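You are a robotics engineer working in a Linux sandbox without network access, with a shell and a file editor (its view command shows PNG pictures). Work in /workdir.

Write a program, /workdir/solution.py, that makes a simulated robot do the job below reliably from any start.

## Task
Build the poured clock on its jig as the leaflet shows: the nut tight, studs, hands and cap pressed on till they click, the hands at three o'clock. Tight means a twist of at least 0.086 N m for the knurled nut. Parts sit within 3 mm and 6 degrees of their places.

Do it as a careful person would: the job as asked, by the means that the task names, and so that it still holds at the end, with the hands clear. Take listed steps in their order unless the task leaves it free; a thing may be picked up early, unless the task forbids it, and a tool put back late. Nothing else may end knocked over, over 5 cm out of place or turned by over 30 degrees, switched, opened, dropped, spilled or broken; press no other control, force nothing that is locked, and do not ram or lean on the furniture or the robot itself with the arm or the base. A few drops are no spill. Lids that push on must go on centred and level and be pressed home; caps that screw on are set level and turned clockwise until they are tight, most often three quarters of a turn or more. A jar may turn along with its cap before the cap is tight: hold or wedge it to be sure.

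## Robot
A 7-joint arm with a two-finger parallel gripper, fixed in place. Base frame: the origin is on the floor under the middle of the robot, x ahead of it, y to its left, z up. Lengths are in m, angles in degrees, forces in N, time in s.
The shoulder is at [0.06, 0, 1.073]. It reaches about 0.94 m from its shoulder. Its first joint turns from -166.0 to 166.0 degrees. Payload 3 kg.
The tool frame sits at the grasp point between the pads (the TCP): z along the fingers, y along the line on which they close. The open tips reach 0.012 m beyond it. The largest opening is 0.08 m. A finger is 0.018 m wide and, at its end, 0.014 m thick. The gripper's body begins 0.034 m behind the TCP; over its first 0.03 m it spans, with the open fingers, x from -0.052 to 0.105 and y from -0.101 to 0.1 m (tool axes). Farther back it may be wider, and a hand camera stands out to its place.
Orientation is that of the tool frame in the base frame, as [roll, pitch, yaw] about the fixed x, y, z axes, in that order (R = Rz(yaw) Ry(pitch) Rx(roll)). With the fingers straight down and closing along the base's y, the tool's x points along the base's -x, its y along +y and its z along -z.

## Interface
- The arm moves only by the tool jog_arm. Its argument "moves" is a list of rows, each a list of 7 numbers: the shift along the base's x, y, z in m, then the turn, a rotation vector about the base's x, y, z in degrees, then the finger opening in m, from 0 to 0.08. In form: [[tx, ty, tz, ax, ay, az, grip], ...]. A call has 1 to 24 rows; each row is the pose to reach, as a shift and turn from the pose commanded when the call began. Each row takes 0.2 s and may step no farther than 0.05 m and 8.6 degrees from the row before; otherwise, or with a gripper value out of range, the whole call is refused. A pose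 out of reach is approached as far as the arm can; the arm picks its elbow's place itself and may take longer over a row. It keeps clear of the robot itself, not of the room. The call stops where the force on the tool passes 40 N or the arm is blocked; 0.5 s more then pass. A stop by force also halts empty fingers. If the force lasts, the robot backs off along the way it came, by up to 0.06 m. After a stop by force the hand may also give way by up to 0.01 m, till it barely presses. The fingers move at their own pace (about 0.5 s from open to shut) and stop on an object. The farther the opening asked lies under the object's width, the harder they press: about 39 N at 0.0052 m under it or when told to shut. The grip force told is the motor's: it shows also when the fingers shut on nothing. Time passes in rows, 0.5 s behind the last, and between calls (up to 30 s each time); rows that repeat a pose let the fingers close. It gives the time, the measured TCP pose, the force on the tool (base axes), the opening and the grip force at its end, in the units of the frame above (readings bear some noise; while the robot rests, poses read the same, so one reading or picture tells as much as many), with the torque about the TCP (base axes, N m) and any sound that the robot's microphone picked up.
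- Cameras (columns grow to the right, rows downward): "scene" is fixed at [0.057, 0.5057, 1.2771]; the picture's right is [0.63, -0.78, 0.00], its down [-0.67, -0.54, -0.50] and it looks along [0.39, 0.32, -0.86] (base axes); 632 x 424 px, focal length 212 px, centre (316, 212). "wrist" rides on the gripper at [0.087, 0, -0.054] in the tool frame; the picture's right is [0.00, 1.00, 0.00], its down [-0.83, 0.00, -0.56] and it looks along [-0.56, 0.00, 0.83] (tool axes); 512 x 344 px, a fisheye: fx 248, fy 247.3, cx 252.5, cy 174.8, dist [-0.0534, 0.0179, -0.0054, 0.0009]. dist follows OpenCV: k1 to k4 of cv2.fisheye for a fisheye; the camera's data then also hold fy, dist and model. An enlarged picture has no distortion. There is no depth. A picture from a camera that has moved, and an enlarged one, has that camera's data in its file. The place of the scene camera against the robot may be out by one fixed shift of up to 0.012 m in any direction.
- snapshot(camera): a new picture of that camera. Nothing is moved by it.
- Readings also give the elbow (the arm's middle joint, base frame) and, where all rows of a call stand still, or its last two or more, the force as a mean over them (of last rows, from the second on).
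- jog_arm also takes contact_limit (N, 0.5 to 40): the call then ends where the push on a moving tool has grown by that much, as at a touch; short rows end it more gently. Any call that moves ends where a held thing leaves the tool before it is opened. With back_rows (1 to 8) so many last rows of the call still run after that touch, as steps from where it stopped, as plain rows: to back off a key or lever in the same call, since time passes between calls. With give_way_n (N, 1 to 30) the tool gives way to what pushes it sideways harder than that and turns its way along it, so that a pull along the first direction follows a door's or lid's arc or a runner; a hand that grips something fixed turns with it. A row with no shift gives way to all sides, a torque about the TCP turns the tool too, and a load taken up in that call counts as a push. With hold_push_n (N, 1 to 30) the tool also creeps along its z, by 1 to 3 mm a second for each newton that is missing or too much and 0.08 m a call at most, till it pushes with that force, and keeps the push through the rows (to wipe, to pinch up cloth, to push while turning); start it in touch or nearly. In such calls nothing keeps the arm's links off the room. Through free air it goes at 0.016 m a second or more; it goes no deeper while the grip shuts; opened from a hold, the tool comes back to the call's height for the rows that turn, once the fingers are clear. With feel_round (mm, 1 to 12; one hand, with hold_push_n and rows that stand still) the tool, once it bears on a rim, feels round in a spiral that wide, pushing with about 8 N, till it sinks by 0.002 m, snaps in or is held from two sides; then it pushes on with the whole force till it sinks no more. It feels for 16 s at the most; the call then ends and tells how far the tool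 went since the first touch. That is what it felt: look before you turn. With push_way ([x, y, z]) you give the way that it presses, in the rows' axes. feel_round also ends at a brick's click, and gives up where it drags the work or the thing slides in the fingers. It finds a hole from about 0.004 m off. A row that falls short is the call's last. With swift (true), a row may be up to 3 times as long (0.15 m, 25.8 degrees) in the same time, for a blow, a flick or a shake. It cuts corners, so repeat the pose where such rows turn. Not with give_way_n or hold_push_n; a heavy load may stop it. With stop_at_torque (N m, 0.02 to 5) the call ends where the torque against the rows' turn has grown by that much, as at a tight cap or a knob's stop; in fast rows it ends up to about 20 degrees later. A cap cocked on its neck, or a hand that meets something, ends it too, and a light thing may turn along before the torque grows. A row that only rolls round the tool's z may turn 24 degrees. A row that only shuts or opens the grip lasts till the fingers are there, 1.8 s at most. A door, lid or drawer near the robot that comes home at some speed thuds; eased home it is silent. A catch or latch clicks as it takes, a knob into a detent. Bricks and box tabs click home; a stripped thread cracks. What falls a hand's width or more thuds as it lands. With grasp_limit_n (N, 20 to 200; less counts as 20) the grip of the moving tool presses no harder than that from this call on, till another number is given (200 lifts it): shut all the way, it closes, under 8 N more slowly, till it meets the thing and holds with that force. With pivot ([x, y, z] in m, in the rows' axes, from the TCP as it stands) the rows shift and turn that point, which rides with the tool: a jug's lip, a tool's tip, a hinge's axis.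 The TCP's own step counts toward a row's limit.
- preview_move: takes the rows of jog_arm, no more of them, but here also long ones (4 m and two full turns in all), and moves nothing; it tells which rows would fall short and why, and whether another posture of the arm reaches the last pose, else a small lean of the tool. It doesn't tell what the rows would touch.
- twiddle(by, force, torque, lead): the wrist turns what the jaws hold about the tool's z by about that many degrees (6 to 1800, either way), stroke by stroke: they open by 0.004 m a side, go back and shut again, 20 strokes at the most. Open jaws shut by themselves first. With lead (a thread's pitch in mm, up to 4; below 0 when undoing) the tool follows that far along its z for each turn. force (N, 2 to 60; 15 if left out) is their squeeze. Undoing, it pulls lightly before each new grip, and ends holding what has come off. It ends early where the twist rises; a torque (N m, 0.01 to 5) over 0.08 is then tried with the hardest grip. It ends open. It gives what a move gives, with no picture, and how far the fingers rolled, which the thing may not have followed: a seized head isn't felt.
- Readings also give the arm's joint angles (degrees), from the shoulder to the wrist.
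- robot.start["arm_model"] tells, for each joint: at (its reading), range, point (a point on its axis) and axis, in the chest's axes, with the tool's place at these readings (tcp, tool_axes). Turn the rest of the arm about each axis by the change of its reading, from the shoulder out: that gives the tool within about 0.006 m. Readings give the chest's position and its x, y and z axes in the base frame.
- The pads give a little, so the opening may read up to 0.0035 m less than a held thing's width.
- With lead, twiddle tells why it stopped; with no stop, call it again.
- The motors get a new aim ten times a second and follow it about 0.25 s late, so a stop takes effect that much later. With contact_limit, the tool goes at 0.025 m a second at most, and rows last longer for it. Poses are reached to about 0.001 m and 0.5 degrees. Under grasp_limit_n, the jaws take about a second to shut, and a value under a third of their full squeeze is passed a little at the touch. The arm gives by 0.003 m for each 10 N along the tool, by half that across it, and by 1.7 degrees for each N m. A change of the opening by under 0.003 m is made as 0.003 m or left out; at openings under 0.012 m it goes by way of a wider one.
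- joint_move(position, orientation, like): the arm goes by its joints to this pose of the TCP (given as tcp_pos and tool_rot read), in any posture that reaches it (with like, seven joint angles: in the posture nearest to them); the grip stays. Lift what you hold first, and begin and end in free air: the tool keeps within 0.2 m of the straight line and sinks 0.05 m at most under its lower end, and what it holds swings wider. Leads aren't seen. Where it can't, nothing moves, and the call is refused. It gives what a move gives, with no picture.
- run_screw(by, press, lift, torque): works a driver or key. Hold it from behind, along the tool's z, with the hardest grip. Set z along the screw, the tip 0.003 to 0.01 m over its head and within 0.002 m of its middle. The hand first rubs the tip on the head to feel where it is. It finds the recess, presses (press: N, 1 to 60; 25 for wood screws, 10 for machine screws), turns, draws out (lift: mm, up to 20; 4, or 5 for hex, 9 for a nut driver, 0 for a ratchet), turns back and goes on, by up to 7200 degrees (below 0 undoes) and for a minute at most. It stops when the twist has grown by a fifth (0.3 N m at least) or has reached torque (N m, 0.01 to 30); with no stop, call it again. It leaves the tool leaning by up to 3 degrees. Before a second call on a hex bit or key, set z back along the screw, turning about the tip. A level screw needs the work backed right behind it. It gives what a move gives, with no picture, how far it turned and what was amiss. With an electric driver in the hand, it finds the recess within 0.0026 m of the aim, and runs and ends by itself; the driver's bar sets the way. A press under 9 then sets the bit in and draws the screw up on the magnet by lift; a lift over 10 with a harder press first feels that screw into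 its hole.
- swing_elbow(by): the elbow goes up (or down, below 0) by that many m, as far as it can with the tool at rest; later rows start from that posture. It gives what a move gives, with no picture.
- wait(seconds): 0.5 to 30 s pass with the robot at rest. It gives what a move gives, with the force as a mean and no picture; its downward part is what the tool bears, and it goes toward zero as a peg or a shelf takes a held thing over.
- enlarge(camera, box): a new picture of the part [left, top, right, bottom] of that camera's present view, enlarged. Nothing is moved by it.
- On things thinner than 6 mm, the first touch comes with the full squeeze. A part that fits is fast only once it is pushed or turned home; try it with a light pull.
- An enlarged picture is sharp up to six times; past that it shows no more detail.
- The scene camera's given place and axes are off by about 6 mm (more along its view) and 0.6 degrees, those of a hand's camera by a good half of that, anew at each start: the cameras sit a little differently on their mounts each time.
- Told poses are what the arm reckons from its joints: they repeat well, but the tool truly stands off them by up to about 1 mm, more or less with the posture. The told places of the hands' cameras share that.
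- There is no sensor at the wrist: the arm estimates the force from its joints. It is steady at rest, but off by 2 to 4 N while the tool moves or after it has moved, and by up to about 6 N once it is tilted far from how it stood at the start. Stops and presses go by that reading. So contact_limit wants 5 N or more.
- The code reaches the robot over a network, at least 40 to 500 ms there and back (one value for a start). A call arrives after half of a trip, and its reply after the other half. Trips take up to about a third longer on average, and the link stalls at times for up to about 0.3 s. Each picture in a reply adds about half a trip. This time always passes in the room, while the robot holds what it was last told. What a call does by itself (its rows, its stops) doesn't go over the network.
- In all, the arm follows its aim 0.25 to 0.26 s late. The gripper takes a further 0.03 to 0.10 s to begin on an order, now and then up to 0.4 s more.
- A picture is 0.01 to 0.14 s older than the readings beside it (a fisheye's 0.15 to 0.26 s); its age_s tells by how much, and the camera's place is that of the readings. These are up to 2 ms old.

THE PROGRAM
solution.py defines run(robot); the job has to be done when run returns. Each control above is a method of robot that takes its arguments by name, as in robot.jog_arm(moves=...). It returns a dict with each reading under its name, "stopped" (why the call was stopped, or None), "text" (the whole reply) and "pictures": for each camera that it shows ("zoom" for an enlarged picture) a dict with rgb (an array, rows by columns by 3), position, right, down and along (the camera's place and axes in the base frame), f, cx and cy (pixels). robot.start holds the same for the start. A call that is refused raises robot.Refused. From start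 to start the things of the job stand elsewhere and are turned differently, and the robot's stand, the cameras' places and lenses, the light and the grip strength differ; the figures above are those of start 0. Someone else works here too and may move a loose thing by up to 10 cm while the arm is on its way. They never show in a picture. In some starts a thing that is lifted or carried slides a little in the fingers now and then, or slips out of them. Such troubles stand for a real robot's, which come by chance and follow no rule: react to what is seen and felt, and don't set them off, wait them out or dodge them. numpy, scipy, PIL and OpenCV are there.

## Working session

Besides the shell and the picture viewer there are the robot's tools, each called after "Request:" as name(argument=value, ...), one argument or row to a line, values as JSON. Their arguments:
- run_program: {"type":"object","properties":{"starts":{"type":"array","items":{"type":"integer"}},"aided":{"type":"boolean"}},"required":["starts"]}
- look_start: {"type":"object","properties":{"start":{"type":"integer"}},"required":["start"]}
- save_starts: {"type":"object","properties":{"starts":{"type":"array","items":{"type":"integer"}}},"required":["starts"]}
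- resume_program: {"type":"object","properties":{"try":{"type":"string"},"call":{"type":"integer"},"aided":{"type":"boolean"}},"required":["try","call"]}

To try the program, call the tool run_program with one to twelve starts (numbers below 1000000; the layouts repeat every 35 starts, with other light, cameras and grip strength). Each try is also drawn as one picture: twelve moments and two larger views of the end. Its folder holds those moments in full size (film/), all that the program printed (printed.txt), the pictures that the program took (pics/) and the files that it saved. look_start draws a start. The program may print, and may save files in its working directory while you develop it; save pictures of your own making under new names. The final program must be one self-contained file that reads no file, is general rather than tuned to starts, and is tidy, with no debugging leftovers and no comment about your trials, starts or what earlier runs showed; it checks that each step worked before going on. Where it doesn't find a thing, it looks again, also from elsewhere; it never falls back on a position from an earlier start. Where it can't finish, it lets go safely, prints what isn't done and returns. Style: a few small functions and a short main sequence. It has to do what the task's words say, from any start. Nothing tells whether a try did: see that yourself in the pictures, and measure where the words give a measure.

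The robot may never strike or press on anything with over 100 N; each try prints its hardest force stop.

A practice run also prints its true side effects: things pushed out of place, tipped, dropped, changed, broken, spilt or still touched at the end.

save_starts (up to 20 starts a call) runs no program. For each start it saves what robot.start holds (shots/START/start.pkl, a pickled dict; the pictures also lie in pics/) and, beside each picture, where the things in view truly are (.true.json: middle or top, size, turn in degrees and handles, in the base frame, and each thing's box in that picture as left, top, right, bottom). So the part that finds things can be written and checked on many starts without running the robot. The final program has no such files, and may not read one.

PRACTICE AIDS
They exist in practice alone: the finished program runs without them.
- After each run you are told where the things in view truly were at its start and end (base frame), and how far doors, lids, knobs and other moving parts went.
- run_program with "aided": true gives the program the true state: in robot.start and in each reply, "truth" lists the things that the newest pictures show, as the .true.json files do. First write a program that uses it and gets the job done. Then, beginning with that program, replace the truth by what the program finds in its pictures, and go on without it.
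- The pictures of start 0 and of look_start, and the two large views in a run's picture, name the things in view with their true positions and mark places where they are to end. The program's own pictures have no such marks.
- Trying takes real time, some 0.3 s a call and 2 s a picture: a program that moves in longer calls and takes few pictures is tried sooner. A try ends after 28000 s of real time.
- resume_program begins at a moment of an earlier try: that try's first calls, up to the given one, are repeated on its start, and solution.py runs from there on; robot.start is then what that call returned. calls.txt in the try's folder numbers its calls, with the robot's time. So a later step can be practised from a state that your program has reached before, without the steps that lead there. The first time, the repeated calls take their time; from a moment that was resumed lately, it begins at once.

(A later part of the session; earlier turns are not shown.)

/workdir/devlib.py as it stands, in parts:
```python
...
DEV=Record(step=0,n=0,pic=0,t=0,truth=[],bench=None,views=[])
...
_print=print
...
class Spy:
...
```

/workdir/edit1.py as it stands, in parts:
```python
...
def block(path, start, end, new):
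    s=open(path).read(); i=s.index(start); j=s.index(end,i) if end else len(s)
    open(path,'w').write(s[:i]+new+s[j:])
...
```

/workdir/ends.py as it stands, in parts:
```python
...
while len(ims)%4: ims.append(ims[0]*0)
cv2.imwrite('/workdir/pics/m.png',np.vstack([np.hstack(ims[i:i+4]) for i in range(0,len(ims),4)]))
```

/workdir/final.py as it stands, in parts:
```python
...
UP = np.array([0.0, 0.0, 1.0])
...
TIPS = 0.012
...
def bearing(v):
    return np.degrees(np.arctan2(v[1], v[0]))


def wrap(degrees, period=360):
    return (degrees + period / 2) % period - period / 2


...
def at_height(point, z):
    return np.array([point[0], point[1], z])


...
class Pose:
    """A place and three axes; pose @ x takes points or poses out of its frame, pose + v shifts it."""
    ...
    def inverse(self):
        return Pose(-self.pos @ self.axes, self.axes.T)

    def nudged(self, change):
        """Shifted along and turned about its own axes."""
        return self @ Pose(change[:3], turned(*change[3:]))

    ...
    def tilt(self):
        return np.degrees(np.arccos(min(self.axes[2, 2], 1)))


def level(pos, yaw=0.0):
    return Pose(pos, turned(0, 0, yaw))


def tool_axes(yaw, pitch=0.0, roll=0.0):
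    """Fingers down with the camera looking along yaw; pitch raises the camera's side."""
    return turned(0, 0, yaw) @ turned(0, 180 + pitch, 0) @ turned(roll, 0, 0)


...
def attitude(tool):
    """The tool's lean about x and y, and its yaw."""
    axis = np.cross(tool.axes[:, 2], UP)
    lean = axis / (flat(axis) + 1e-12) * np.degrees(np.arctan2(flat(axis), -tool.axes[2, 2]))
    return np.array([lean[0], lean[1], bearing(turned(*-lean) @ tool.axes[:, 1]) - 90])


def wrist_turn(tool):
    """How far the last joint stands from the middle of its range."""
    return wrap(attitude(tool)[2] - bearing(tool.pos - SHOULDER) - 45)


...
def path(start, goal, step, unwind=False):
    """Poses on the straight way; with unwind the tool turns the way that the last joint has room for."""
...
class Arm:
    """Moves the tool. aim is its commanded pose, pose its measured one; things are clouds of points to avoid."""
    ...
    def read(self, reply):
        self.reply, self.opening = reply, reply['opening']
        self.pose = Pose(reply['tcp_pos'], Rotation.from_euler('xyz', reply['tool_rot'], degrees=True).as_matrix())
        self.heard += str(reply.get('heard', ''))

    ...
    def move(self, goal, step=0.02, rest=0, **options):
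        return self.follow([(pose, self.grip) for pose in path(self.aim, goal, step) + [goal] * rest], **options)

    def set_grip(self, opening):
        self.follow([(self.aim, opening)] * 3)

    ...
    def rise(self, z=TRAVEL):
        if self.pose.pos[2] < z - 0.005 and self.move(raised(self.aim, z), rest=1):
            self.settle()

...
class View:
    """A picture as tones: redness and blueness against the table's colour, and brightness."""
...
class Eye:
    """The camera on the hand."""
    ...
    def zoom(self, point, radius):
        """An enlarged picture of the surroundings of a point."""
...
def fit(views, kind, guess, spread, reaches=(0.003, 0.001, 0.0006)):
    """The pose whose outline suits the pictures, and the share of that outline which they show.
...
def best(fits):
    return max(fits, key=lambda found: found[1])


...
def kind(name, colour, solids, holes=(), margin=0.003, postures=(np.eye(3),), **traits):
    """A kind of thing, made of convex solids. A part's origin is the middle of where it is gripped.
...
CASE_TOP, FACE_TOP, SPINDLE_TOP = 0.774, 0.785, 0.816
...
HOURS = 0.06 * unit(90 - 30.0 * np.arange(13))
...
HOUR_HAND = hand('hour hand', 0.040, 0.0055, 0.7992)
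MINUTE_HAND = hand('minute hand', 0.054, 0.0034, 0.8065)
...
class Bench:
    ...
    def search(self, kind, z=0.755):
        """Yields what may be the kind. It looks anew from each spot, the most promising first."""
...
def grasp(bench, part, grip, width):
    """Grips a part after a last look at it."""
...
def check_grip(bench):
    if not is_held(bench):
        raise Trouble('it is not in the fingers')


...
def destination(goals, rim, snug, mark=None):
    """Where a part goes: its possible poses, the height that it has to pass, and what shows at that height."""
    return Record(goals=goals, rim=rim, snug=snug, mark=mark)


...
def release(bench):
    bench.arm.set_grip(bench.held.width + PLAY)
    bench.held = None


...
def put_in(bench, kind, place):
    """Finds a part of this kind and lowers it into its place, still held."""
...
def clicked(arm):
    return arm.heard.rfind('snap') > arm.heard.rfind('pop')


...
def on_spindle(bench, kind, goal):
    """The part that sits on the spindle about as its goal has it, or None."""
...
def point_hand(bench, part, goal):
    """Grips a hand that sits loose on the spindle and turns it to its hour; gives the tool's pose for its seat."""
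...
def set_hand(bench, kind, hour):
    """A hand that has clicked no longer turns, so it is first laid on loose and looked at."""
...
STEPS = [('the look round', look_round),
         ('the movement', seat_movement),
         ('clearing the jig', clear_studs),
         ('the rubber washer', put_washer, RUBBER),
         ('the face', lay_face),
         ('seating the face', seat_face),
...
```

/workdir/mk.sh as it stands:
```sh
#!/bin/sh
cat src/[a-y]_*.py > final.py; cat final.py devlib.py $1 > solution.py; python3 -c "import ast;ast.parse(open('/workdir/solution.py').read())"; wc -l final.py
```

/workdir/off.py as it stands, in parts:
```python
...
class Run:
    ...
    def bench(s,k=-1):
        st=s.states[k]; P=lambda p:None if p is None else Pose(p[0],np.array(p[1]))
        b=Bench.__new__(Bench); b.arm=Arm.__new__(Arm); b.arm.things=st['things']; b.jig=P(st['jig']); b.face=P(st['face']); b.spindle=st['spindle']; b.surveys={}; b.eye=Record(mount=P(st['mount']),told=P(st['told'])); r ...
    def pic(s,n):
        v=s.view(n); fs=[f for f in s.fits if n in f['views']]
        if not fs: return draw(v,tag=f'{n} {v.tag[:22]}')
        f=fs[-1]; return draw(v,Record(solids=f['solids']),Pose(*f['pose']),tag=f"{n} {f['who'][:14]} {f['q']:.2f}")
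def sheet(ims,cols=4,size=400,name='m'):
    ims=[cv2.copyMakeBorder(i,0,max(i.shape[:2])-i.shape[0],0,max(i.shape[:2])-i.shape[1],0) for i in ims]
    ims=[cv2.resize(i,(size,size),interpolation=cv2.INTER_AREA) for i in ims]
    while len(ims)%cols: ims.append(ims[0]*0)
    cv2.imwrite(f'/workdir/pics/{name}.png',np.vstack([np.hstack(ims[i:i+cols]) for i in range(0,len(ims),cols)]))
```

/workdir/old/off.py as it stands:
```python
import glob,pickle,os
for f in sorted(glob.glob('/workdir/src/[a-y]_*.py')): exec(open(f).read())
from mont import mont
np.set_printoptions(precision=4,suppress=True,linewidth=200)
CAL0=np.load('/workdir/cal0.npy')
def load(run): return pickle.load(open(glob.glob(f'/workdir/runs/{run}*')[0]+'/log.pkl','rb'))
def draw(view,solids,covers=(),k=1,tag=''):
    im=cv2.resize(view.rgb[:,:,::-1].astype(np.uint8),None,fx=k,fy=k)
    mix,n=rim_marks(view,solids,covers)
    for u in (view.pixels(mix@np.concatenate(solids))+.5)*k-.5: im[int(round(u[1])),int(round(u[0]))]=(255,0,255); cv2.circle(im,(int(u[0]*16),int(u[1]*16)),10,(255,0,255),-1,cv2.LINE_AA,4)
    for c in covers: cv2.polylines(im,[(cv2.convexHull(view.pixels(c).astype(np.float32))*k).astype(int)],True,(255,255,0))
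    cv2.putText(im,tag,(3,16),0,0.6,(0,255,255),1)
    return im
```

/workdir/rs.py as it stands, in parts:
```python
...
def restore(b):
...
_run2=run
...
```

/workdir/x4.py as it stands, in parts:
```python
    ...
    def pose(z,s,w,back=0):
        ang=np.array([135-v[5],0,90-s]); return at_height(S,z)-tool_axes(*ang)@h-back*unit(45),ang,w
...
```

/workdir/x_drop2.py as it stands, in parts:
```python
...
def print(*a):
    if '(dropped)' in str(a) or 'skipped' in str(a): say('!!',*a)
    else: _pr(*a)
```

```bash
cd /workdir && ls runs/045_start118/pics | tail -50 | tr '\n' ' '; echo; tail -125 runs/045_start118/calls.txt | awk '{printf "%s:%s:%s  ", $1,$2,substr($4,1,3)}'; echo; for f in runs/03[5-9]*/log.txt runs/04*/log.txt; do python3 - "$f" <<'E'
import sys,re
f=sys.argv[1]; L=open(f).read().split('\n'); r={}
for l in L:
    m=re.search(r'on_spindle (hour|minute) hand \(array\(\[.*?\]\), (?:np.float64\()?(-?[\d.]+)',l)
    if m: r.setdefault(m[1],[]).append(float(m[2]))
if r: print(f.split('/')[1][:12],r.get('hour'),r.get('minute'),end=' | ')
E
done
```

```text
741_zoom.json 741_zoom.png 743_zoom.json 743_zoom.png 749_zoom.json 749_zoom.png 757_zoom.json 757_zoom.png 759_zoom.json 759_zoom.png 761_zoom.json 761_zoom.png 773_zoom.json 773_zoom.png 775_zoom.json 775_zoom.png 777_zoom.json 777_zoom.png 779_zoom.json 779_zoom.png 781_zoom.json 781_zoom.png 783_zoom.json 783_zoom.png 789_zoom.json 789_zoom.png 797_zoom.json 797_zoom.png 799_zoom.json 799_zoom.png 801_zoom.json 801_zoom.png 817_zoom.json 817_zoom.png 819_zoom.json 819_zoom.png 822_zoom.json 822_zoom.png 824_zoom.json 824_zoom.png 826_zoom.json 826_zoom.png 828_zoom.json 828_zoom.png 834_zoom.json 834_zoom.png 843_zoom.json 843_zoom.png 845_zoom.json 845_zoom.png 
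660:1515.8:jog  661:1517.3:jog  662:1518.9:jog  663:1522.4:jog  664:1522.7:enl  665:1524.3:jog  666:1524.6:enl  667:1526.1:jog  668:1526.3:enl  669:1534.0:jog  670:1534.3:enl  671:1537.0:jog  672:1537.2:enl  673:1539.8:jog  674:1540.0:enl  675:1541.6:jog  676:1541.8:enl  677:1547.9:jog  678:1548.1:enl  679:1549.8:jog  680:1550.0:enl  681:1559.0:jog  682:1559.2:enl  683:1563.0:jog  684:1569.5:jog  685:1570.8:jog  686:1576.4:jog  687:1577.3:jog  688:1577.5:enl  689:1579.2:jog  690:1581.3:jog  691:1598.8:jog  692:1600.0:jog  693:1601.9:jog  694:1603.5:jog  695:1607.0:jog  696:1607.2:enl  697:1609.0:jog  698:1609.2:enl  699:1614.3:jog  700:1614.6:enl  701:1618.3:jog  702:1624.8:jog  703:1626.0:jog  704:1627.5:jog  705:1628.9:jog  706:1630.2:jog  707:1631.2:jog  708:1632.7:jog  709:1634.2:jog  710:1637.7:jog  711:1638.0:enl  712:1639.6:jog  713:1639.9:enl  714:1646.7:jog  715:1646.9:enl  716:1649.6:jog  717:1649.8:enl  718:1651.4:jog  719:1651.7:enl  720:1658.0:jog  721:1658.2:enl  722:1661.9:jog  723:1663.4:jog  724:1664.7:jog  725:1670.3:jog  726:1672.0:jog  727:1672.3:enl  728:1674.0:jog  729:1675.3:jog  730:1678.6:jog  731:1679.7:jog  732:1681.2:jog  733:1682.6:jog  734:1684.1:jog  735:1684.4:enl  736:1686.0:jog  737:1686.2:enl  738:1689.2:jog  739:1689.4:enl  740:1693.2:jog  741:1694.7:jog  742:1695.8:jog  743:1696.7:jog  744:1698.1:jog  745:1699.2:jog  746:1700.2:jog  747:1701.7:jog  748:1703.8:jog  749:1705.5:jog  750:1706.8:jog  751:1708.1:jog  752:1709.0:jog  753:1710.3:jog  754:1711.8:jog  755:1712.0:enl  756:1713.7:jog  757:1713.9:enl  758:1718.3:jog  759:1718.5:enl  760:1720.9:jog  761:1721.2:enl  762:1722.9:jog  763:1723.1:enl  764:1731.3:jog  765:1731.6:enl  766:1735.3:jog  767:1736.9:jog  768:1738.3:jog  769:1743.9:jog  770:1745.6:jog  771:1745.8:enl  772:1747.5:jog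  773:1749.6:jog  774:1750.9:jog  775:1752.2:jog  776:1753.2:jog  777:1754.5:jog  778:1755.9:jog  779:1757.6:jog  780:1757.8:enl  781:1759.5:jog  782:1759.8:enl  783:1761.5:jog  784:1763.1:jog  
035_start7 None [-19.2, -1.2] | 037_start35 [-0.4, -0.2] None | 037_start38 [-0.5, -0.5] [0.1, 0.6] | 037_start41 [-0.4, -0.4] [-0.8, 0.4] | 037_start48 [-0.1, -0.4] [0.5, -3.5] | 037_start52 [-0.8, -0.4] [-7.1, -0.3] | 037_start75 [-0.2, -0.9] [-1.4, 0.4] | 037_start82 [0.3, -0.5] [-0.5, -1.0] | 037_start85 [0.0, -2.2] [0.5, 0.4] | 037_start86 [-0.7, 1.0] [-0.9, 0.7] | 038_start20 [-0.4, -0.5] [0.4, -0.5] | 038_start25 [-0.6, -0.4] [1.5, -0.1] | 038_start28 [-0.2, -0.5] [0.6, -0.7] | 038_start29 [0.8, 0.6] [-0.4, 0.8] | 038_start30 [-1.0, -0.8] [-0.8, -0.7] | 038_start31 [19.1, -0.7] [-0.5, 0.1] | 039_start22 [-0.6, -1.1] [0.4, -0.3] | 039_start32 [-1.2, -2.6] [0.8, 0.7] | 039_start33 [-1.0, -0.6] [-0.1, 0.7] | 039_start34 [-1.2, -2.7] [0.9, 0.3] | 039_start35 [0.6, -0.4] [-0.1, -0.6] | 039_start36 [0.3, -1.0] [1.1, -1.6] | 039_start44 [-0.2, -0.5] [-1.7, -0.1] | 039_start56 [0.1, 0.0] [-1.4, 0.6] | 039_start59 [-0.4, -0.3] [16.5, -0.2] | 039_start61 [-1.5, 0.9] [3.0, 0.5] | 039_start62 [-0.4, 0.0] [0.9, 0.3] | 041_start58 [-18.4, -1.9] [-0.7, -1.3] | 041_start60 [-0.8, -0.4] [1.4, 0.7] | 041_start66 [-0.4, 0.2] [-1.5, -0.9] | 041_start72 [-0.3, -0.5] [-1.6, -0.9] | 041_start74 [-3.1, -0.5] [2.4, 1.0] | 041_start77 [-0.2, -0.4] [0.6, 0.8] | 041_start78 [-0.2, -1.1] [-0.8, 0.1] | 041_start80 [-0.3, -0.2] [0.9, 0.9] | 041_start81 [-0.3, -0.1] [-1.2, -1.4] | 041_start84 [-1.1, -0.8] [-1.4, -1.0] | 041_start88 [-0.6, -0.7] [-0.4, 0.3] | 041_start89 [-0.6, -0.3] [-0.1, 0.7] | 042_start73 [-0.1, -0.2] [2.0, 0.4] | 042_start76 [-0.8, -0.3] [-1.3, 2.8] | 042_start83 [-1.5, -1.2] [-1.0,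 2.2, 1.3] | 042_start85 [0.0, -1.8] [-0.7, -0.7] | 042_start86 [-0.4, -1.6] [0.5, -0.1] | 042_start87 [-0.5, -1.2] [-0.6, -0.3] | 042_start90 [-0.3, -0.2] [-1.6, 0.8] | 042_start98 [-0.2, -0.5] None | 043_start1 [0.1, 0.4] None | 043_start2 [0.2, -0.1] None | 043_start3 [6.7, 1.6, -0.1, 0.1] None | 043_start6 [-0.2, 0.9, -0.3, 0.1] None | 046_start114 [0.8, 0.8] [1.6, -0.9] | 046_start118 [-0.9, -0.8] [-1.0, -2.0] | 046_start119 [-0.3, -0.2] [0.5, -0.1] | 046_start121 [0.1, -0.7] [-0.5, 0.7] | 
```

```bash
cd /workdir && python3 - <<'E'
import cv2,numpy as np
ims=[]
for n in (741,743,749,757,759,761,773,775):
    im=cv2.imread(f'runs/045_start118/pics/{n}_zoom.png'); im=cv2.resize(im,(400,int(400*im.shape[0]/im.shape[1])))
    c=np.zeros((400,400,3),np.uint8); h=min(400,im.shape[0]); c[:h]=im[:h]
    cv2.putText(c,str(n),(3,20),0,0.7,(0,255,255),2); ims.append(c)
cv2.imwrite('pics/m.png',np.vstack([np.hstack(ims[:4]),np.hstack(ims[4:])]))
E
cat src/b_see.py
```

```text
# ---------------------------------------------------------------- pictures

def lens(picture, v):
    """Pixels of points that are given in the camera's axes."""
    if picture.get('model') == 'fisheye':
        side = flat(v) + 1e-12
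        angle = np.minimum(np.arctan2(side, v[..., 2]), 1.5)
        scale = angle * np.polyval([*picture['dist'][::-1], 1], angle ** 2) / side
    else:
        scale = 1 / np.maximum(v[..., 2], 1e-4)
    focal, middle = [picture['f'], picture.get('fy', picture['f'])], np.array([picture['cx'], picture['cy']])
    return v[..., :2] * scale[..., None] * focal + middle - 0.5


def camera_pose(picture):
    axes = np.array([picture['right'], picture['down'], picture['along']]).T
    return Pose(picture['position'], Rotation.from_matrix(axes).as_matrix())


def table_tones(image):
    """The table is the greenest thing in sight."""
    lit = image[image[..., 2] > 4]
    return np.median(lit[lit[:, 0] < np.percentile(lit[:, 0], 2) + 0.06], axis=0) * [1, 1, 0]


class View:
    """A picture as tones: redness and blueness against the table's colour, and brightness."""

    def __init__(self, picture, camera, table=None):
        self.picture, self.camera = picture, camera
        smooth = cv2.GaussianBlur(picture['rgb'].astype(np.float32), (0, 0), 0.6)
        red, green, blue = np.log(smooth + 8).transpose(2, 0, 1)
        self.image = np.dstack([red - green, blue - green, green])
        self.table = table_tones(self.image) if table is None else table
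        self.image -= self.table

    def pixels(self, points):
        return lens(self.picture, self.camera.inverse() @ points)

    def sample(self, uv):
        tones = cv2.remap(self.image, uv.astype(np.float32), None, cv2.INTER_LINEAR, borderValue=(0, 0, 4.8))
        return tones.transpose(2, 0, 1)

    def tones(self, points):
        return self.sample(self.pixels(points))


def ramp(value, zero, one):
    return np.clip((value - zero) / (one - zero), 0, 1)


# For each colour: how well tones suit it, and a measure that drops across a thing's outline.
GOLD = Record(share=lambda r, b, y: ramp(b, -0.3, -0.5) * ramp(y, 3.6, 3.9),
              shade=lambda r, b, y: 0.5 * r - np.maximum(b, -0.6))
WHITE = Record(share=lambda r, b, y: ramp(b - r, -0.32, -0.22) * ramp(r, 0.06, 0.13) * ramp(y, 4.3, 4.6),
               shade=lambda r, b, y: 2 * np.minimum(r, b - r + 0.35) + 0.5 * y)
CREAM = Record(share=lambda r, b, y: ramp(y + b, 4.6, 4.9) * ramp(r, 0.03, 0.1), shade=lambda r, b, y: y + b)
BLACK = Record(share=lambda r, b, y: ramp(y, 4.6, 4.3) * ramp(r, 0.03, 0.1), shade=lambda r, b, y: -y)
SOOT = Record(share=lambda r, b, y: ramp(y, 4.7, 4.2) * ramp(b - r, -0.35, -0.25) * ramp(r, 0.03, 0.1),
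              shade=BLACK.shade)
DARK = Record(share=lambda r, b, y: ramp(y - ndimage.uniform_filter(y, 15), 0, -0.9), shade=BLACK.shade)
BRIGHT = Record(shade=lambda r, b, y: y)
UNLIKE_OUTSIDE = Record(shade=lambda r, b, y: np.abs(y - y[:, -2:-1]) + 2 * np.abs(r - r[:, -2:-1]))
WOOD = Record(share=lambda r, b, y: ramp(b - r, -0.22, -0.32) * ramp(y, 4.2, 4.5))
NOT_TABLE = Record(share=lambda r, b, y: ramp(np.hypot(r, b), 0.07, 0.14))
WOOD_ON_TABLE = Record(share=lambda *tones: WOOD.share(*tones) + NOT_TABLE.share(*tones) / 2)


class Eye:
    """The camera on the hand."""

    def __init__(self, arm):
        self.arm, self.table = arm, None
        self.optics = arm.robot.start['pictures']['wrist']
        self.told = self.mount = arm.pose.inverse() @ camera_pose(self.optics)

    def enlarge(self, box):
        picture = self.arm.robot.enlarge(camera='wrist', box=[int(b) for b in box])['pictures']['zoom']
        tool = Pose(self.arm.pose.pos, camera_pose(picture).axes @ self.told.axes.T)
        view = View(picture, tool @ self.mount, self.table)
        self.table, view.tool = view.table, tool
        return view

    def zoom(self, point, radius):
        """An enlarged picture of the surroundings of a point."""
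        ring = point + radius * unit(np.arange(0, 360, 30.0))
        uv = lens(self.optics, (self.arm.pose @ self.mount).inverse() @ ring)
        size = np.array(self.optics['rgb'].shape[1::-1])
        middle, half = np.clip((uv.min(0) + uv.max(0)) / 2, 20, size - 20), max(np.ptp(uv, axis=0).max() / 2, 20)
        return self.enlarge(np.clip([middle - half, middle + half], 0, size).ravel())


# ---------------------------------------------------------------- finding shapes

def around(point, radius, step):
    return point + grid((-radius, radius), (-radius, radius), 0, step)


def footprint(kind, axes, step):
    """A kernel that gives 1 where the kind's colour fills its outline from above, and not the margin."""
    margin = round(kind.margin / step)
    half = int(kind.size / step) + margin + 2
    inside = np.zeros((2 * half + 1, 2 * half + 1), np.uint8)
    for value, solids in ((1, kind.solids), (0, kind.holes)):
        for solid in solids:
            corners = ((solid @ axes.T)[:, :2] / step + half) * 16
            cv2.fillConvexPoly(inside, cv2.convexHull(corners.astype(np.int32)), value, shift=4)
    rim = cv2.dilate(inside, cv2.getStructuringElement(cv2.MORPH_ELLIPSE, (2 * margin + 1,) * 2)) - inside
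    return (inside / inside.sum() - rim / rim.sum()).astype(np.float32)


def matches(views, kind, point, radius, step, postures, heights=(0,)):
    """(score, pose) of the places round a point that look like the kind, best first."""
    kernels = np.array([footprint(kind, axes, step) for axes in postures])
    half = kernels.shape[1] // 2
    planes = [around(point + z * UP, radius + half * step, step) for z in heights]
    seen = np.float32([np.mean([kind.colour.share(*view.tones(plane)) for view in views], axis=0) for plane in planes])
    scores = np.stack([fftconvolve(seen, kernel[None, ::-1, ::-1], 'valid', axes=(1, 2)) for kernel in kernels], 1)
    tops, found = scores.max(axis=(0, 1)), []
    for row, column in np.argwhere((tops == ndimage.maximum_filter(tops, 2 * half // 3)) & (tops > 0.25)):
        height, posture = divmod(scores[..., row, column].argmax(), len(postures))
        found.append((tops[row, column], Pose(planes[height][row + half, column + half], postures[posture])))
    return sorted(found, key=lambda match: -match[0])


def outline(view, solids):
    """Marks along the solids' joint outline in a picture: their weights on all corners, and their normals."""
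    pixels = [view.pixels(solid).astype(np.float32) for solid in solids]
    hulls = [cv2.convexHull(uv, returnPoints=False)[:, 0] for uv in pixels]
    firsts = np.cumsum([0] + [len(solid) for solid in solids])
    size = np.array(view.image.shape[1::-1])
    weights, normals = [], []
    for k, (corners, a) in enumerate(zip(pixels, hulls)):
        b = np.roll(a, -1)
        sides = corners[b] - corners[a]
        ends = np.cumsum(flat(sides))
        spots = np.linspace(0, ends[-1], int(np.clip(ends[-1] / 4, 24, 300)), endpoint=False)
        side = np.searchsorted(ends, spots, side='right')
        share = 1 - (ends[side] - spots) / flat(sides)[side]
        uv = corners[a[side]] + share[:, None] * sides[side]
        free = np.all((uv > 3) & (uv < size - 4), axis=1)
        for other in set(range(len(solids))) - {k}:
            hull = pixels[other][hulls[other]]
            free &= [cv2.pointPolygonTest(hull, (x, y), True) < -2 for x, y in uv.tolist()]
        mix = np.zeros((len(spots), firsts[-1]))
        mix[np.arange(len(spots)), firsts[k] + a[side]] = 1 - share
        mix[np.arange(len(spots)), firsts[k] + b[side]] = share
        weights.append(mix[free])
        normals.append((sides[side] / flat(sides)[side, None] @ [[0, -1], [1, 0]])[free])
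    return np.concatenate(weights), np.concatenate(normals)


def trace(view, kind, pose, reach):
    """The edges that a picture shows within reach of the outline of a kind in this pose."""
    mix, normals = outline(view, [pose @ solid for solid in kind.solids])
    if not len(mix):
        return None
    marks = mix @ np.concatenate(kind.solids)
    scale = (view.camera.inverse() @ pose @ marks)[:, 2] / view.picture['f']
    across = np.linspace(-1, 1, 41)
    steps = across * np.maximum(reach / scale, 3)[:, None]
    uv = view.pixels(pose @ marks)
    lines = uv[:, None] + steps[..., None] * normals[:, None]
    strips = [view.sample(lines + shift * normals[:, None, ::-1] * [1, -1]) for shift in (-1.5, 0, 1.5)]
    shade = kind.colour.shade(*np.mean(strips, axis=0))
    drop = -ndimage.gaussian_filter1d(shade, 1.5, axis=1, order=1) * (1 - across ** 2 / 2)
    near = np.abs(np.arange(41) - drop.argmax(1)[:, None]) < 5
    peak = np.maximum(drop - drop.max(1, keepdims=True) / 2, 0) * near + 1e-12
    found = uv + normals * ((peak * steps).sum(1) / peak.sum(1))[:, None]
    contrast = ramp((drop * near).sum(1), 0, 0.15)
    return Record(view=view, marks=marks, found=found, pull=normals * scale[:, None], contrast=contrast)


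def fit(views, kind, guess, spread, reaches=(0.003, 0.001, 0.0006)):
    """The pose whose outline suits the pictures, and the share of that outline which they show.

    spread tells how far the pose may stray from the guess along and about its own axes. A seventh value
    lets the pictures disagree as they would if the camera were slightly turned on its mount."""
    def pose_in(view, trial):
        return guess.nudged(trial[:6] * spread) + 0.01 * trial[6] * np.cross(UP, view.camera.pos - middle)

    def gaps(trial):
        return np.concatenate([((t.view.pixels(pose_in(t.view, trial) @ t.marks) - t.found) * t.pull).sum(1)
                               for t in traces])

    values, middle = np.zeros(7), np.mean([view.camera.pos for view in views], axis=0)
    for reach in reaches:
        traces = list(filter(None, [trace(view, kind, pose_in(view, values), reach) for view in views]))
        if not traces:
            return guess, 0.0
        contrast, gap, change = np.concatenate([t.contrast for t in traces]), gaps(values), np.zeros(7)
        slopes = np.array([(gaps(values + d) - gap) * 100 for d in np.eye(7) / 100]).T
        for leeway in reach * np.array([1, 0.5, 0.3, 0.2, 0.15, 0.15]):
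            trust = (contrast / (1 + ((gap + slopes @ change) / leeway) ** 2) ** 2)[:, None] * slopes / 0.0005 ** 2
            change = -np.linalg.solve(trust.T @ slopes + np.eye(7), trust.T @ gap + values)
        values = values + change
    pixel = np.concatenate([flat(t.pull) for t in traces])
    return guess.nudged(values[:6] * spread), np.mean(contrast * (np.abs(gaps(values)) < 0.00025 + pixel))


def best(fits):
    return max(fits, key=lambda found: found[1])
```

View /workdir/pics/m.png

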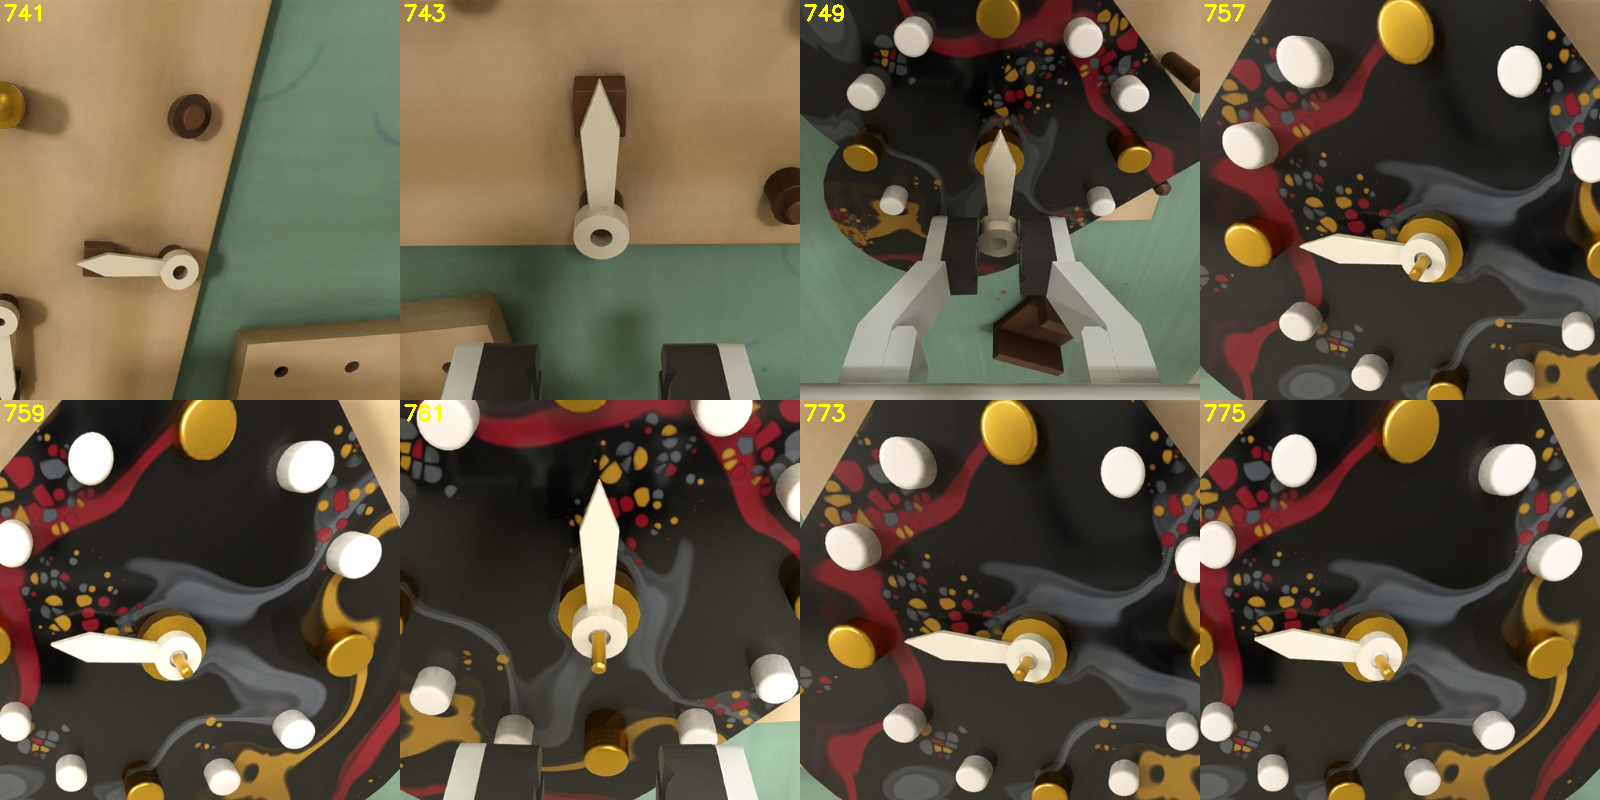

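```bash
cd /workdir && cat > x_diag.py <<'E'

def run(robot):
    robot=Spy(robot); arm=Arm(robot); arm.grip=0.0; eye=Eye(arm); eye.table=np.array(TABLE_T)
    _print('start',arm.pose.pos,attitude(arm.pose),arm.opening,robot.start.get('grip_force'),robot.start['force'])
    def yaw(tag):
        tool=arm.pose; guess=level(tool@[0,0,0.0095],attitude(tool)[2])
        view=eye.zoom(guess.pos,0.056)
        fits=[fit([view],HOUR_HAND,guess.nudged([dx,dy,0,0,0,t]),[0.002,0.002,0.002,1.5,1.5,3],(0.003,0.003,0.001,0.0006)) for t in (0,180) for dx in (-0.002,0.002) for dy in (-0.002,0.002)]
        p,q=best(fits); _print(tag,'hand yaw %.1f tilt %.1f q %.2f tool yaw %.1f'%(p.yaw,p.tilt(),q,attitude(tool)[2]),p.pos,arm.opening,arm.reply['force'],arm.heard)
    yaw('gripped')
    arm.move(arm.aim,rest=1); yaw('rest')
    tool=arm.aim+-0.0015*UP
    for depth in np.arange(1,5)*0.003:
        if clicked(arm): break
        arm.move(tool+-depth*UP,step=0.0012,contact_limit=32); yaw('press %.3f'%depth)
    arm.move(Pose(at_height(tool.pos,arm.pose.pos[2]),tool.axes)); yaw('eased')
    arm.set_grip(0.022); yaw('open')
E
python3 - <<'E'
import sys; sys.path.insert(0,'/workdir')
exec(open('/workdir/final.py').read())
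import glob
f=sorted(glob.glob('/workdir/runs/045_start118/pics/*_zoom.png'))[0]
rgb=cv2.imread(f)[:,:,::-1]
v=View({'rgb':rgb},None); print(f,v.table)
open('/workdir/x_diag.py','a').write(f'\nTABLE_T={v.table.tolist()}\n')
E
./mk.sh x_diag.py
```

```text
/workdir/runs/045_start118/pics/003_zoom.png [-0.17112947 -0.1515584   0.        ]
1459 final.py
```

Request:
resume_program(
  try="045_start118",
  call=702,
  aided=true,
)

```text
start 118: the program ran to its end; ended at 1637 s after 14 calls; force stops 1, the hardest at 40 N; side effects: none; picture: runs/047_start118/film.png
truly, at the start (base frame, m): clock movement middle [0.104, 0.485, 0.769], turned -84.0 degrees; heart clock face middle [0.028, 0.738, 0.776], turned -83.0 degrees; rubber washer middle [0.344, 0.264, 0.758], turned 132.0 degrees; brass washer middle [0.384, 0.22, 0.758], turned 132.0 degrees; gold hour stud middle [0.275, 0.489, 0.748], turned -92.0 degrees; gold hour stud middle [0.267, 0.377, 0.748], turned -164.0 degrees; gold hour stud middle [0.333, 0.416, 0.748], turned -4.0 degrees; gold hour stud middle [0.404, 0.405, 0.755], turned 135.0 degrees; knurled nut middle [0.381, 0.298, 0.761], turned 132.0 degrees; hour hand middle [0.426, 0.323, 0.76], turned -48.0 degrees; minute hand middle [0.498, 0.316, 0.76], turned -48.0 degrees
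truly, at the end (base frame, m): clock movement middle [0.244, 0.597, 0.787], turned -45.0 degrees; heart clock face middle [0.233, 0.586, 0.781], turned -47.0 degrees; brass washer middle [0.237, 0.59, 0.786], turned -173.0 degrees; gold hour stud middle [0.194, 0.549, 0.786], turned 162.0 degrees; gold hour stud middle [0.281, 0.631, 0.786], turned -149.0 degrees; gold hour stud middle [0.279, 0.546, 0.786], turned 8.0 degrees; gold hour stud middle [0.196, 0.634, 0.786], turned 106.0 degrees; white hour stud middle [0.295, 0.573, 0.786], turned 151.0 degrees; white hour stud middle [0.251, 0.532, 0.786], turned 90.0 degrees; white hour stud middle [0.179, 0.576, 0.786], turned -175.0 degrees; white hour stud middle [0.22, 0.533, 0.786], turned 89.0 degrees; white hour stud middle [0.296, 0.604, 0.786], turned 34.0 degrees; white hour stud middle [0.224, 0.649, 0.786], turned -134.0 degrees; white hour stud middle [0.18, 0.607, 0.786], turned 81.0 degrees; white hour stud middle [0.255, 0.648, 0.786], turned -113.0 degrees; knurled nut middle [0.237, 0.59, 0.79], turned 155.0 degrees
start [0.2377 0.589  0.8101] [  -0.0656    0.0755 -229.    ] 0.0129 26.9 [-1.2, 1.8, 0.6]
gripped hand yaw -53.3 tilt 0.1 q 0.87 tool yaw -229.0 [0.2384 0.5862 0.8003] 0.0129 [-1.2, 1.8, 0.6] 
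rest hand yaw -53.3 tilt 0.1 q 0.89 tool yaw -229.0 [0.2384 0.5862 0.8003] 0.0129 [-1.4, 1.9, 0.8] 
press 0.003 hand yaw -53.3 tilt 0.1 q 0.86 tool yaw -229.0 [0.2385 0.5866 0.8002] 0.0129 [-2.1, -1.4, 9.0] 
press 0.006 hand yaw -53.3 tilt 0.1 q 0.87 tool yaw -229.0 [0.2386 0.5871 0.8   ] 0.0129 [-1.1, -2.3, 15.0] 
press 0.009 hand yaw -53.3 tilt 0.0 q 0.86 tool yaw -229.0 [0.2385 0.5867 0.7991] 0.0129 [-1.0, -5.1, 20.2] snap
eased hand yaw -53.3 tilt 0.0 q 0.87 tool yaw -229.0 [0.2381 0.5865 0.7991] 0.0129 [1.6, 2.5, 2.0] snap
open hand yaw -53.3 tilt 0.1 q 0.95 tool yaw -229.0 [0.2383 0.5865 0.7992] 0.0219 [0.6, 1.1, 0.6] snap
```

```bash
cd /workdir && cp final.py solution.py; grep -h "fit take_aim \(minute\|hour\)" runs/03[7-9]*/log.txt runs/04[0-6]*/log.txt | sed -e 's/.*take_aim \([a-z]*\) hand.*yaw \([-0-9.]*\) tilt \([0-9.]*\) q \([0-9.]*\) moved \[[^]]*\] \([0-9.]*\).*/\1 \4 \5/' | sort | awk '{printf "%s:%s/%s ", substr($1,1,1),$2,$3}'; echo; cat edit1.py; sed -n '40,80p' off.py; cat sv.py; python3 - <<'E'
exec(open('/workdir/off.py').read())
ims=[]
for run in ('046_start118','046_start114','046_start119','046_start121'):
    r=Run(run)
    for f in r.fits:
        if f['who']=='take_aim' and 'hand' in f['kind']: ims.append(r.pic(f['views'][0]))
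sheet(ims[:8])
E
```

```text
h:0.30/2.1 h:0.35/1.6 h:0.53/1.1 h:0.54/0.4 h:0.55/0.1 h:0.56/0.9 h:0.59/0.9 h:0.60/1.0 h:0.64/1.2 h:0.66/0.8 h:0.67/0.6 h:0.71/0.5 h:0.72/1.2 h:0.74/1.1 h:0.75/1.1 h:0.78/0.4 h:0.79/0.6 h:0.79/1.3 h:0.81/0.8 h:0.82/0.4 h:0.82/0.5 h:0.82/0.5 h:0.83/0.7 h:0.84/0.3 h:0.84/0.5 h:0.85/0.5 h:0.85/0.6 h:0.85/1.2 h:0.86/0.3 h:0.86/1.0 h:0.87/0.6 h:0.87/0.8 h:0.88/0.7 h:0.88/0.8 h:0.88/0.8 h:0.89/0.8 h:0.89/1.0 h:0.89/1.1 h:0.90/0.9 h:0.90/0.9 h:0.90/1.0 h:0.90/1.1 h:0.91/1.0 h:0.91/1.1 h:0.91/1.1 h:0.91/1.1 h:0.92/0.2 h:0.92/0.5 h:0.92/0.6 h:0.92/0.7 h:0.92/0.7 h:0.92/0.8 h:0.92/0.8 h:0.92/1.0 h:0.92/1.0 h:0.92/1.1 h:0.92/1.1 h:0.92/1.3 h:0.93/0.9 h:0.94/0.4 h:0.94/0.9 h:0.94/1.0 h:0.94/1.1 h:0.94/1.1 h:0.94/1.5 h:0.95/0.3 h:0.95/1.0 h:0.95/1.1 h:0.96/0.2 h:0.96/1.1 h:0.99/1.5 m:0.23/0.1 m:0.23/1.4 m:0.30/0.6 m:0.30/0.7 m:0.35/0.9 m:0.36/0.5 m:0.36/0.9 m:0.37/0.8 m:0.38/0.7 m:0.38/1.3 m:0.38/1.6 m:0.40/0.3 m:0.40/1.5 m:0.41/0.5 m:0.41/1.2 m:0.44/0.1 m:0.44/0.9 m:0.44/1.7 m:0.45/0.6 m:0.46/0.0 m:0.46/0.7 m:0.47/0.4 m:0.47/1.1 m:0.48/0.4 m:0.48/0.5 m:0.48/1.2 m:0.49/0.4 m:0.49/1.1 m:0.53/1.2 m:0.54/0.6 m:0.54/1.0 m:0.55/0.5 m:0.55/0.6 m:0.55/0.6 m:0.55/0.7 m:0.55/0.9 m:0.55/1.0 m:0.57/0.0 m:0.58/0.5 m:0.58/0.6 m:0.59/0.7 m:0.59/1.1 m:0.60/0.1 m:0.63/0.0 m:0.63/0.9 m:0.64/1.0 m:0.64/1.2 m:0.66/0.6 m:0.69/0.8 m:0.70/0.5 m:0.70/1.0 m:0.72/0.7 m:0.80/1.0 m:0.83/0.5 m:0.90/0.5 
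import re
def sub(path, old, new, count=1):
    s=open(path).read()
    assert old in s, (path, old[:60])
    open(path,'w').write(s.replace(old,new,count))
def block(path, start, end, new):
    s=open(path).read(); i=s.index(start); j=s.index(end,i) if end else len(s)
    open(path,'w').write(s[:i]+new+s[j:])
A,B,C,D,E,F=[f'/workdir/src/{n}.py' for n in 'a_base b_see c_kit d_find e_handle f_steps'.split()]
def sheet(ims,cols=4,size=400,name='m'):
    ims=[cv2.copyMakeBorder(i,0,max(i.shape[:2])-i.shape[0],0,max(i.shape[:2])-i.shape[1],0) for i in ims]
    ims=[cv2.resize(i,(size,size),interpolation=cv2.INTER_AREA) for i in ims]
    while len(ims)%cols: ims.append(ims[0]*0)
    cv2.imwrite(f'/workdir/pics/{name}.png',np.vstack([np.hstack(ims[i:i+cols]) for i in range(0,len(ims),cols)]))
# sv.py cols size RUN:n,n,n RUN:n-n ...
import sys
exec(open('/workdir/off.py').read())
ims=[]
for a in sys.argv[3:]:
    r,ns=a.split(':'); R=Run(r)
    for x in ns.split(','):
        lo,_,hi=x.partition('-')
        ims+=[R.pic(n) for n in range(int(lo),int(hi or lo)+1)]
sheet(ims,int(sys.argv[1]),int(sys.argv[2]))
```

View /workdir/pics/m.png

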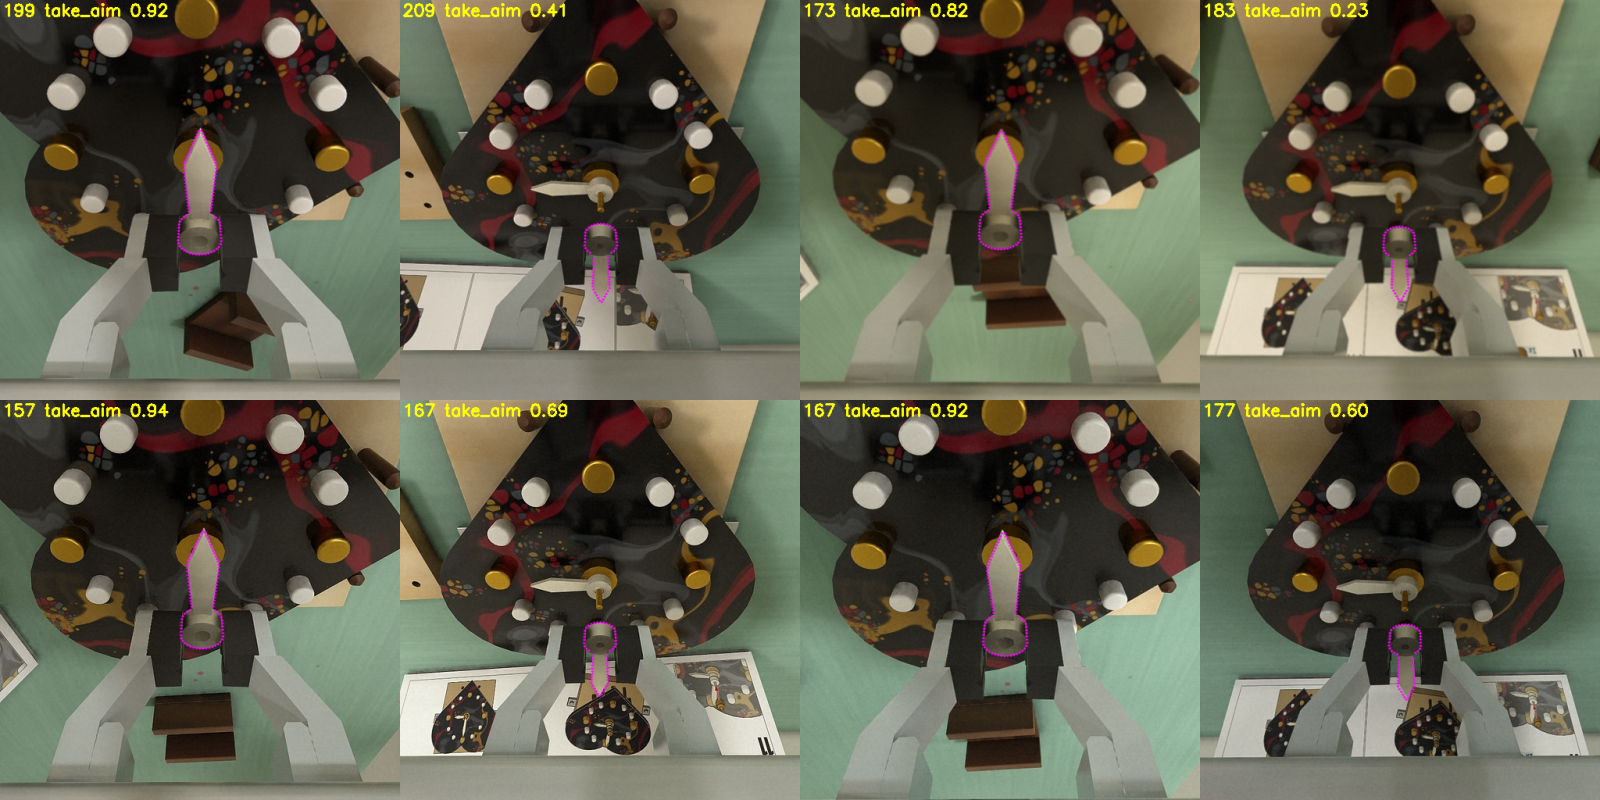

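```bash
cd /workdir && cp -r src old/src_045 && cat > ed49.py <<'E'
from edit1 import *
block(E,'def take_aim(','    if place.mark:','''def see_held(bench, lean):
    """Gives a picture of the held part, and the part's pose in the tool's frame.

    lean: by about how much the part may have tipped in the fingers."""
    held, tool = bench.held, bench.arm.pose
    check_grip(bench)
    view = bench.eye.zoom(tool @ held.hold.pos - 0.008 * UP, held.kind.size + 0.016)
    pose, quality = fit([view], held.kind, view.tool @ held.hold, [0.0006, 0.0006, 0.002, lean, lean, 3],
                        (0.003, 0.003, 0.001, 0.0006))
    return view, view.tool.inverse() @ pose if quality > 0.4 else held.hold


def take_aim(bench, goal, place, lean):
    """Finds how the part sits in the fingers now, and where the place's mark is; gives the tool's pose for the goal."""
    held = bench.held
    view, held.hold = see_held(bench, lean)
''')
block(F,'def point_hand(','def set_hand(','''def point_hand(bench, part, goal):
    """Grips a hand that sits loose on the spindle and turns it to its hour; gives the tool's pose for its seat.

    The closing pads may roll its hub, so it is looked at once more in the fingers."""
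    arm, ways = bench.arm, [Pose((TIPS - 0.0025) * UP, tool_axes(turn)) for turn in (0, 180)]
    grasp(bench, part, min(ways, key=lambda grip: abs(wrist_turn(goal @ grip))), part.kind.width)
    hold = bench.held.hold
    hold = hold @ level((0, 0, 0), (hold.inverse() @ see_held(bench, 1.5)[1]).yaw)
    hub = arm.aim @ hold.pos
    arm.move(Pose(hub, goal.axes) @ hold.inverse(), rest=1)
    return arm.aim + (goal.pos[2] - hub[2]) * UP


''')
E
python3 ed49.py && cat rs.py && cut -c1-200 x_res.py | head -30; sed -n '/^class Bench/,/def look/p' src/d_find.py
```

```text
# rs.py RUN call stepname [RUN call stepname ...] -> x_res.py : restores the bench at that call and goes on from that step
import sys,pickle,base64,zlib,re
exec(open('/workdir/off.py').read())
L=lambda x: x.tolist() if isinstance(x,np.ndarray) else x
out=[]
a=sys.argv[1:]
for run,call,step in zip(a[::3],a[1::3],a[2::3]):
    R=Run(run); call=int(call); st=[s for s in R.states if s['call']<=call][-1]
    st={k:L(v) for k,v in st.items()}
    st['things']={k:np.round(v,4).tolist() for k,v in st['things'].items()}
    st['fitted']=[L(x) for x in st.get('fitted',([st['spindle']] if st['spindle'] is not None else [])+[np.mean(v,0) for k,v in st['things'].items() if isinstance(k,int)])]
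    ts=[(abs(int(m[1])-call),int(m[2])) for m in re.finditer(r'^\[(\d+) (\d+)\]',open(R.dir+'/log.txt').read(),re.M)]
    step,_,last=step.partition('..')
    st.update(t=min(ts)[1],at=call,first=step,last=last or 'the cap',run=run); out.append(st); print(run,'state of call',st['call'],'time',st['t'])
blob=base64.b64encode(zlib.compress(pickle.dumps(out,2))).decode()
open('/workdir/x_res.py','w').write(f'''
import base64,zlib
def restore(b):
    st=DEV.st; say('resumed',st['run'])
    P=lambda p:None if p is None else Pose(p[0],np.array(p[1]))
    b.jig,b.face,b.eye.mount,b.eye.told=P(st['jig']),P(st['face']),P(st['mount']),P(st['told'])
    b.spindle=None if st['spindle'] is None else np.array(st['spindle']); b.eye.table=np.array(st['table'],np.float32)
    b.arm.things={{k:np.array(v) for k,v in st['things'].items()}}; b.fitted=[np.array(x) for x in st['fitted']]
    DEV.n=st['at']; b.sag=st.get('sag',0.0)
    b.arm.set_grip(max(b.arm.grip,0.02))
    for spot in SPOTS: b.survey(spot)
_run2=run
def run(robot):
    DEV.st=min(pickle.loads(zlib.decompress(base64.b64decode("{blob}"))),key=lambda s:abs(s['t']-robot.start['time_s']))
    names=[s[0] for s in STEPS]
    STEPS[:]=[('restore',restore)]+STEPS[names.index(DEV.st['first']):names.index(DEV.st['last'])+1]
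    _run2(robot)
''')

import base64,zlib
def restore(b):
    st=DEV.st; say('resumed',st['run'])
    P=lambda p:None if p is None else Pose(p[0],np.array(p[1]))
    b.jig,b.face,b.eye.mount,b.eye.told=P(st['jig']),P(st['face']),P(st['mount']),P(st['told'])
    b.spindle=None if st['spindle'] is None else np.array(st['spindle']); b.eye.table=np.array(st['table'],np.float32)
    b.arm.things={k:np.array(v) for k,v in st['things'].items()}; b.fitted=[np.array(x) for x in st['fitted']]
    DEV.n=st['at']; b.sag=st.get('sag',0.0)
    b.arm.set_grip(max(b.arm.grip,0.02))
    for spot in SPOTS: b.survey(spot)
_run2=run
def run(robot):
    DEV.st=min(pickle.loads(zlib.decompress(base64.b64decode("eJyEnXWcHNXy9oHgwd1dgrtL8ODuEDwQIEgad9eLu7trcAtx4kYSCER3untmsz6zuP+OPE/VmTmZ9+WP++FS32Rnp7uOlDx143w9+87T7bq+83Y7fv555pnnzNP79Ok73yEd8x7fxf
    names=[s[0] for s in STEPS]
    STEPS[:]=[('restore',restore)]+STEPS[names.index(DEV.st['first']):names.index(DEV.st['last'])+1]
    _run2(robot)
_find0=find
def find(b,kind,goal):
    if DEV.st['run']=='032_start7' and not DEV.__dict__.get('once'):
        DEV.once=True; raise Trouble('(skip the search)')
    return _find0(b,kind,goal)
class Bench:
    """The arm and its camera, with what is known of the work."""

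    def __init__(self, robot):
        self.arm = Arm(robot)
        self.eye = Eye(self.arm)
        self.jig = self.spindle = self.face = self.held = self.left_at = None
        self.surveys, self.fitted, self.snags, self.sag = {}, [], [], 0.0

    def look(self, point, radius, height=0.15, lean=20, pitch=0, side=0.0, turn=0):
```

```bash
cd /workdir && grep -n "== set_hand hour" runs/046_start118/log.txt && python3 rs.py 046_start118 709 "the hour hand" && cat x_res.py > x_t.py && cat >> x_t.py <<'E'

_grasp0=grasp; DEV.err=0
def grasp(b,*a):
    _grasp0(b,*a)
    if DEV.err: b.held.hold=b.held.hold@level((0,0,0),DEV.err)
def drill(b,kind,hour):
    goal=b.face@level(kind.seat*UP,bearing(HOURS[hour]))
    if kind is MINUTE_HAND:
        put_in(b,kind,destination([goal],SPINDLE_TOP,kind.snug)); release(b)
    part=on_spindle(b,kind,goal)
    for DEV.err in (0,5,-7,0):
        if clicked(b.arm) or not part: break
        before=wrap(part.pose.yaw-goal.yaw)
        point_hand(b,part,goal); release(b); part=on_spindle(b,kind,goal)
        _print(kind.name,'belief error',DEV.err,'before %.1f'%before,'after',part and round(wrap(part.pose.yaw-goal.yaw),1))
    DEV.err=0; b.left_at=b.arm.pose.pos
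    set_hand(b,kind,hour)
def restore2(b):
    global SPOTS
    spots,SPOTS=SPOTS,[]
    restore(b); SPOTS=spots
    b.arm.set_grip(0.022); b.arm.rise()
    b.face=level(b.face.pos,-46.7)
def run(robot):
    DEV.st=pickle.loads(zlib.decompress(base64.b64decode(BLOB)))[0]
    STEPS[:]=[('restore',restore2),('hour',drill,HOUR_HAND,3),('minute',drill,MINUTE_HAND,12),STEPS[-1]]
    _run2(robot)
E
python3 - <<'E'
import re
s=open('/workdir/x_t.py').read()
blob=re.search(r'b64decode\("([^"]+)"',s)[1]
open('/workdir/x_t.py','a').write(f'BLOB="{blob}"\n')
E
./mk.sh x_t.py
```

```text
398:[709 1514] == set_hand hour hand 3 real 2110 cpu 158
046_start118 state of call 709 time 1514
1467 final.py
```

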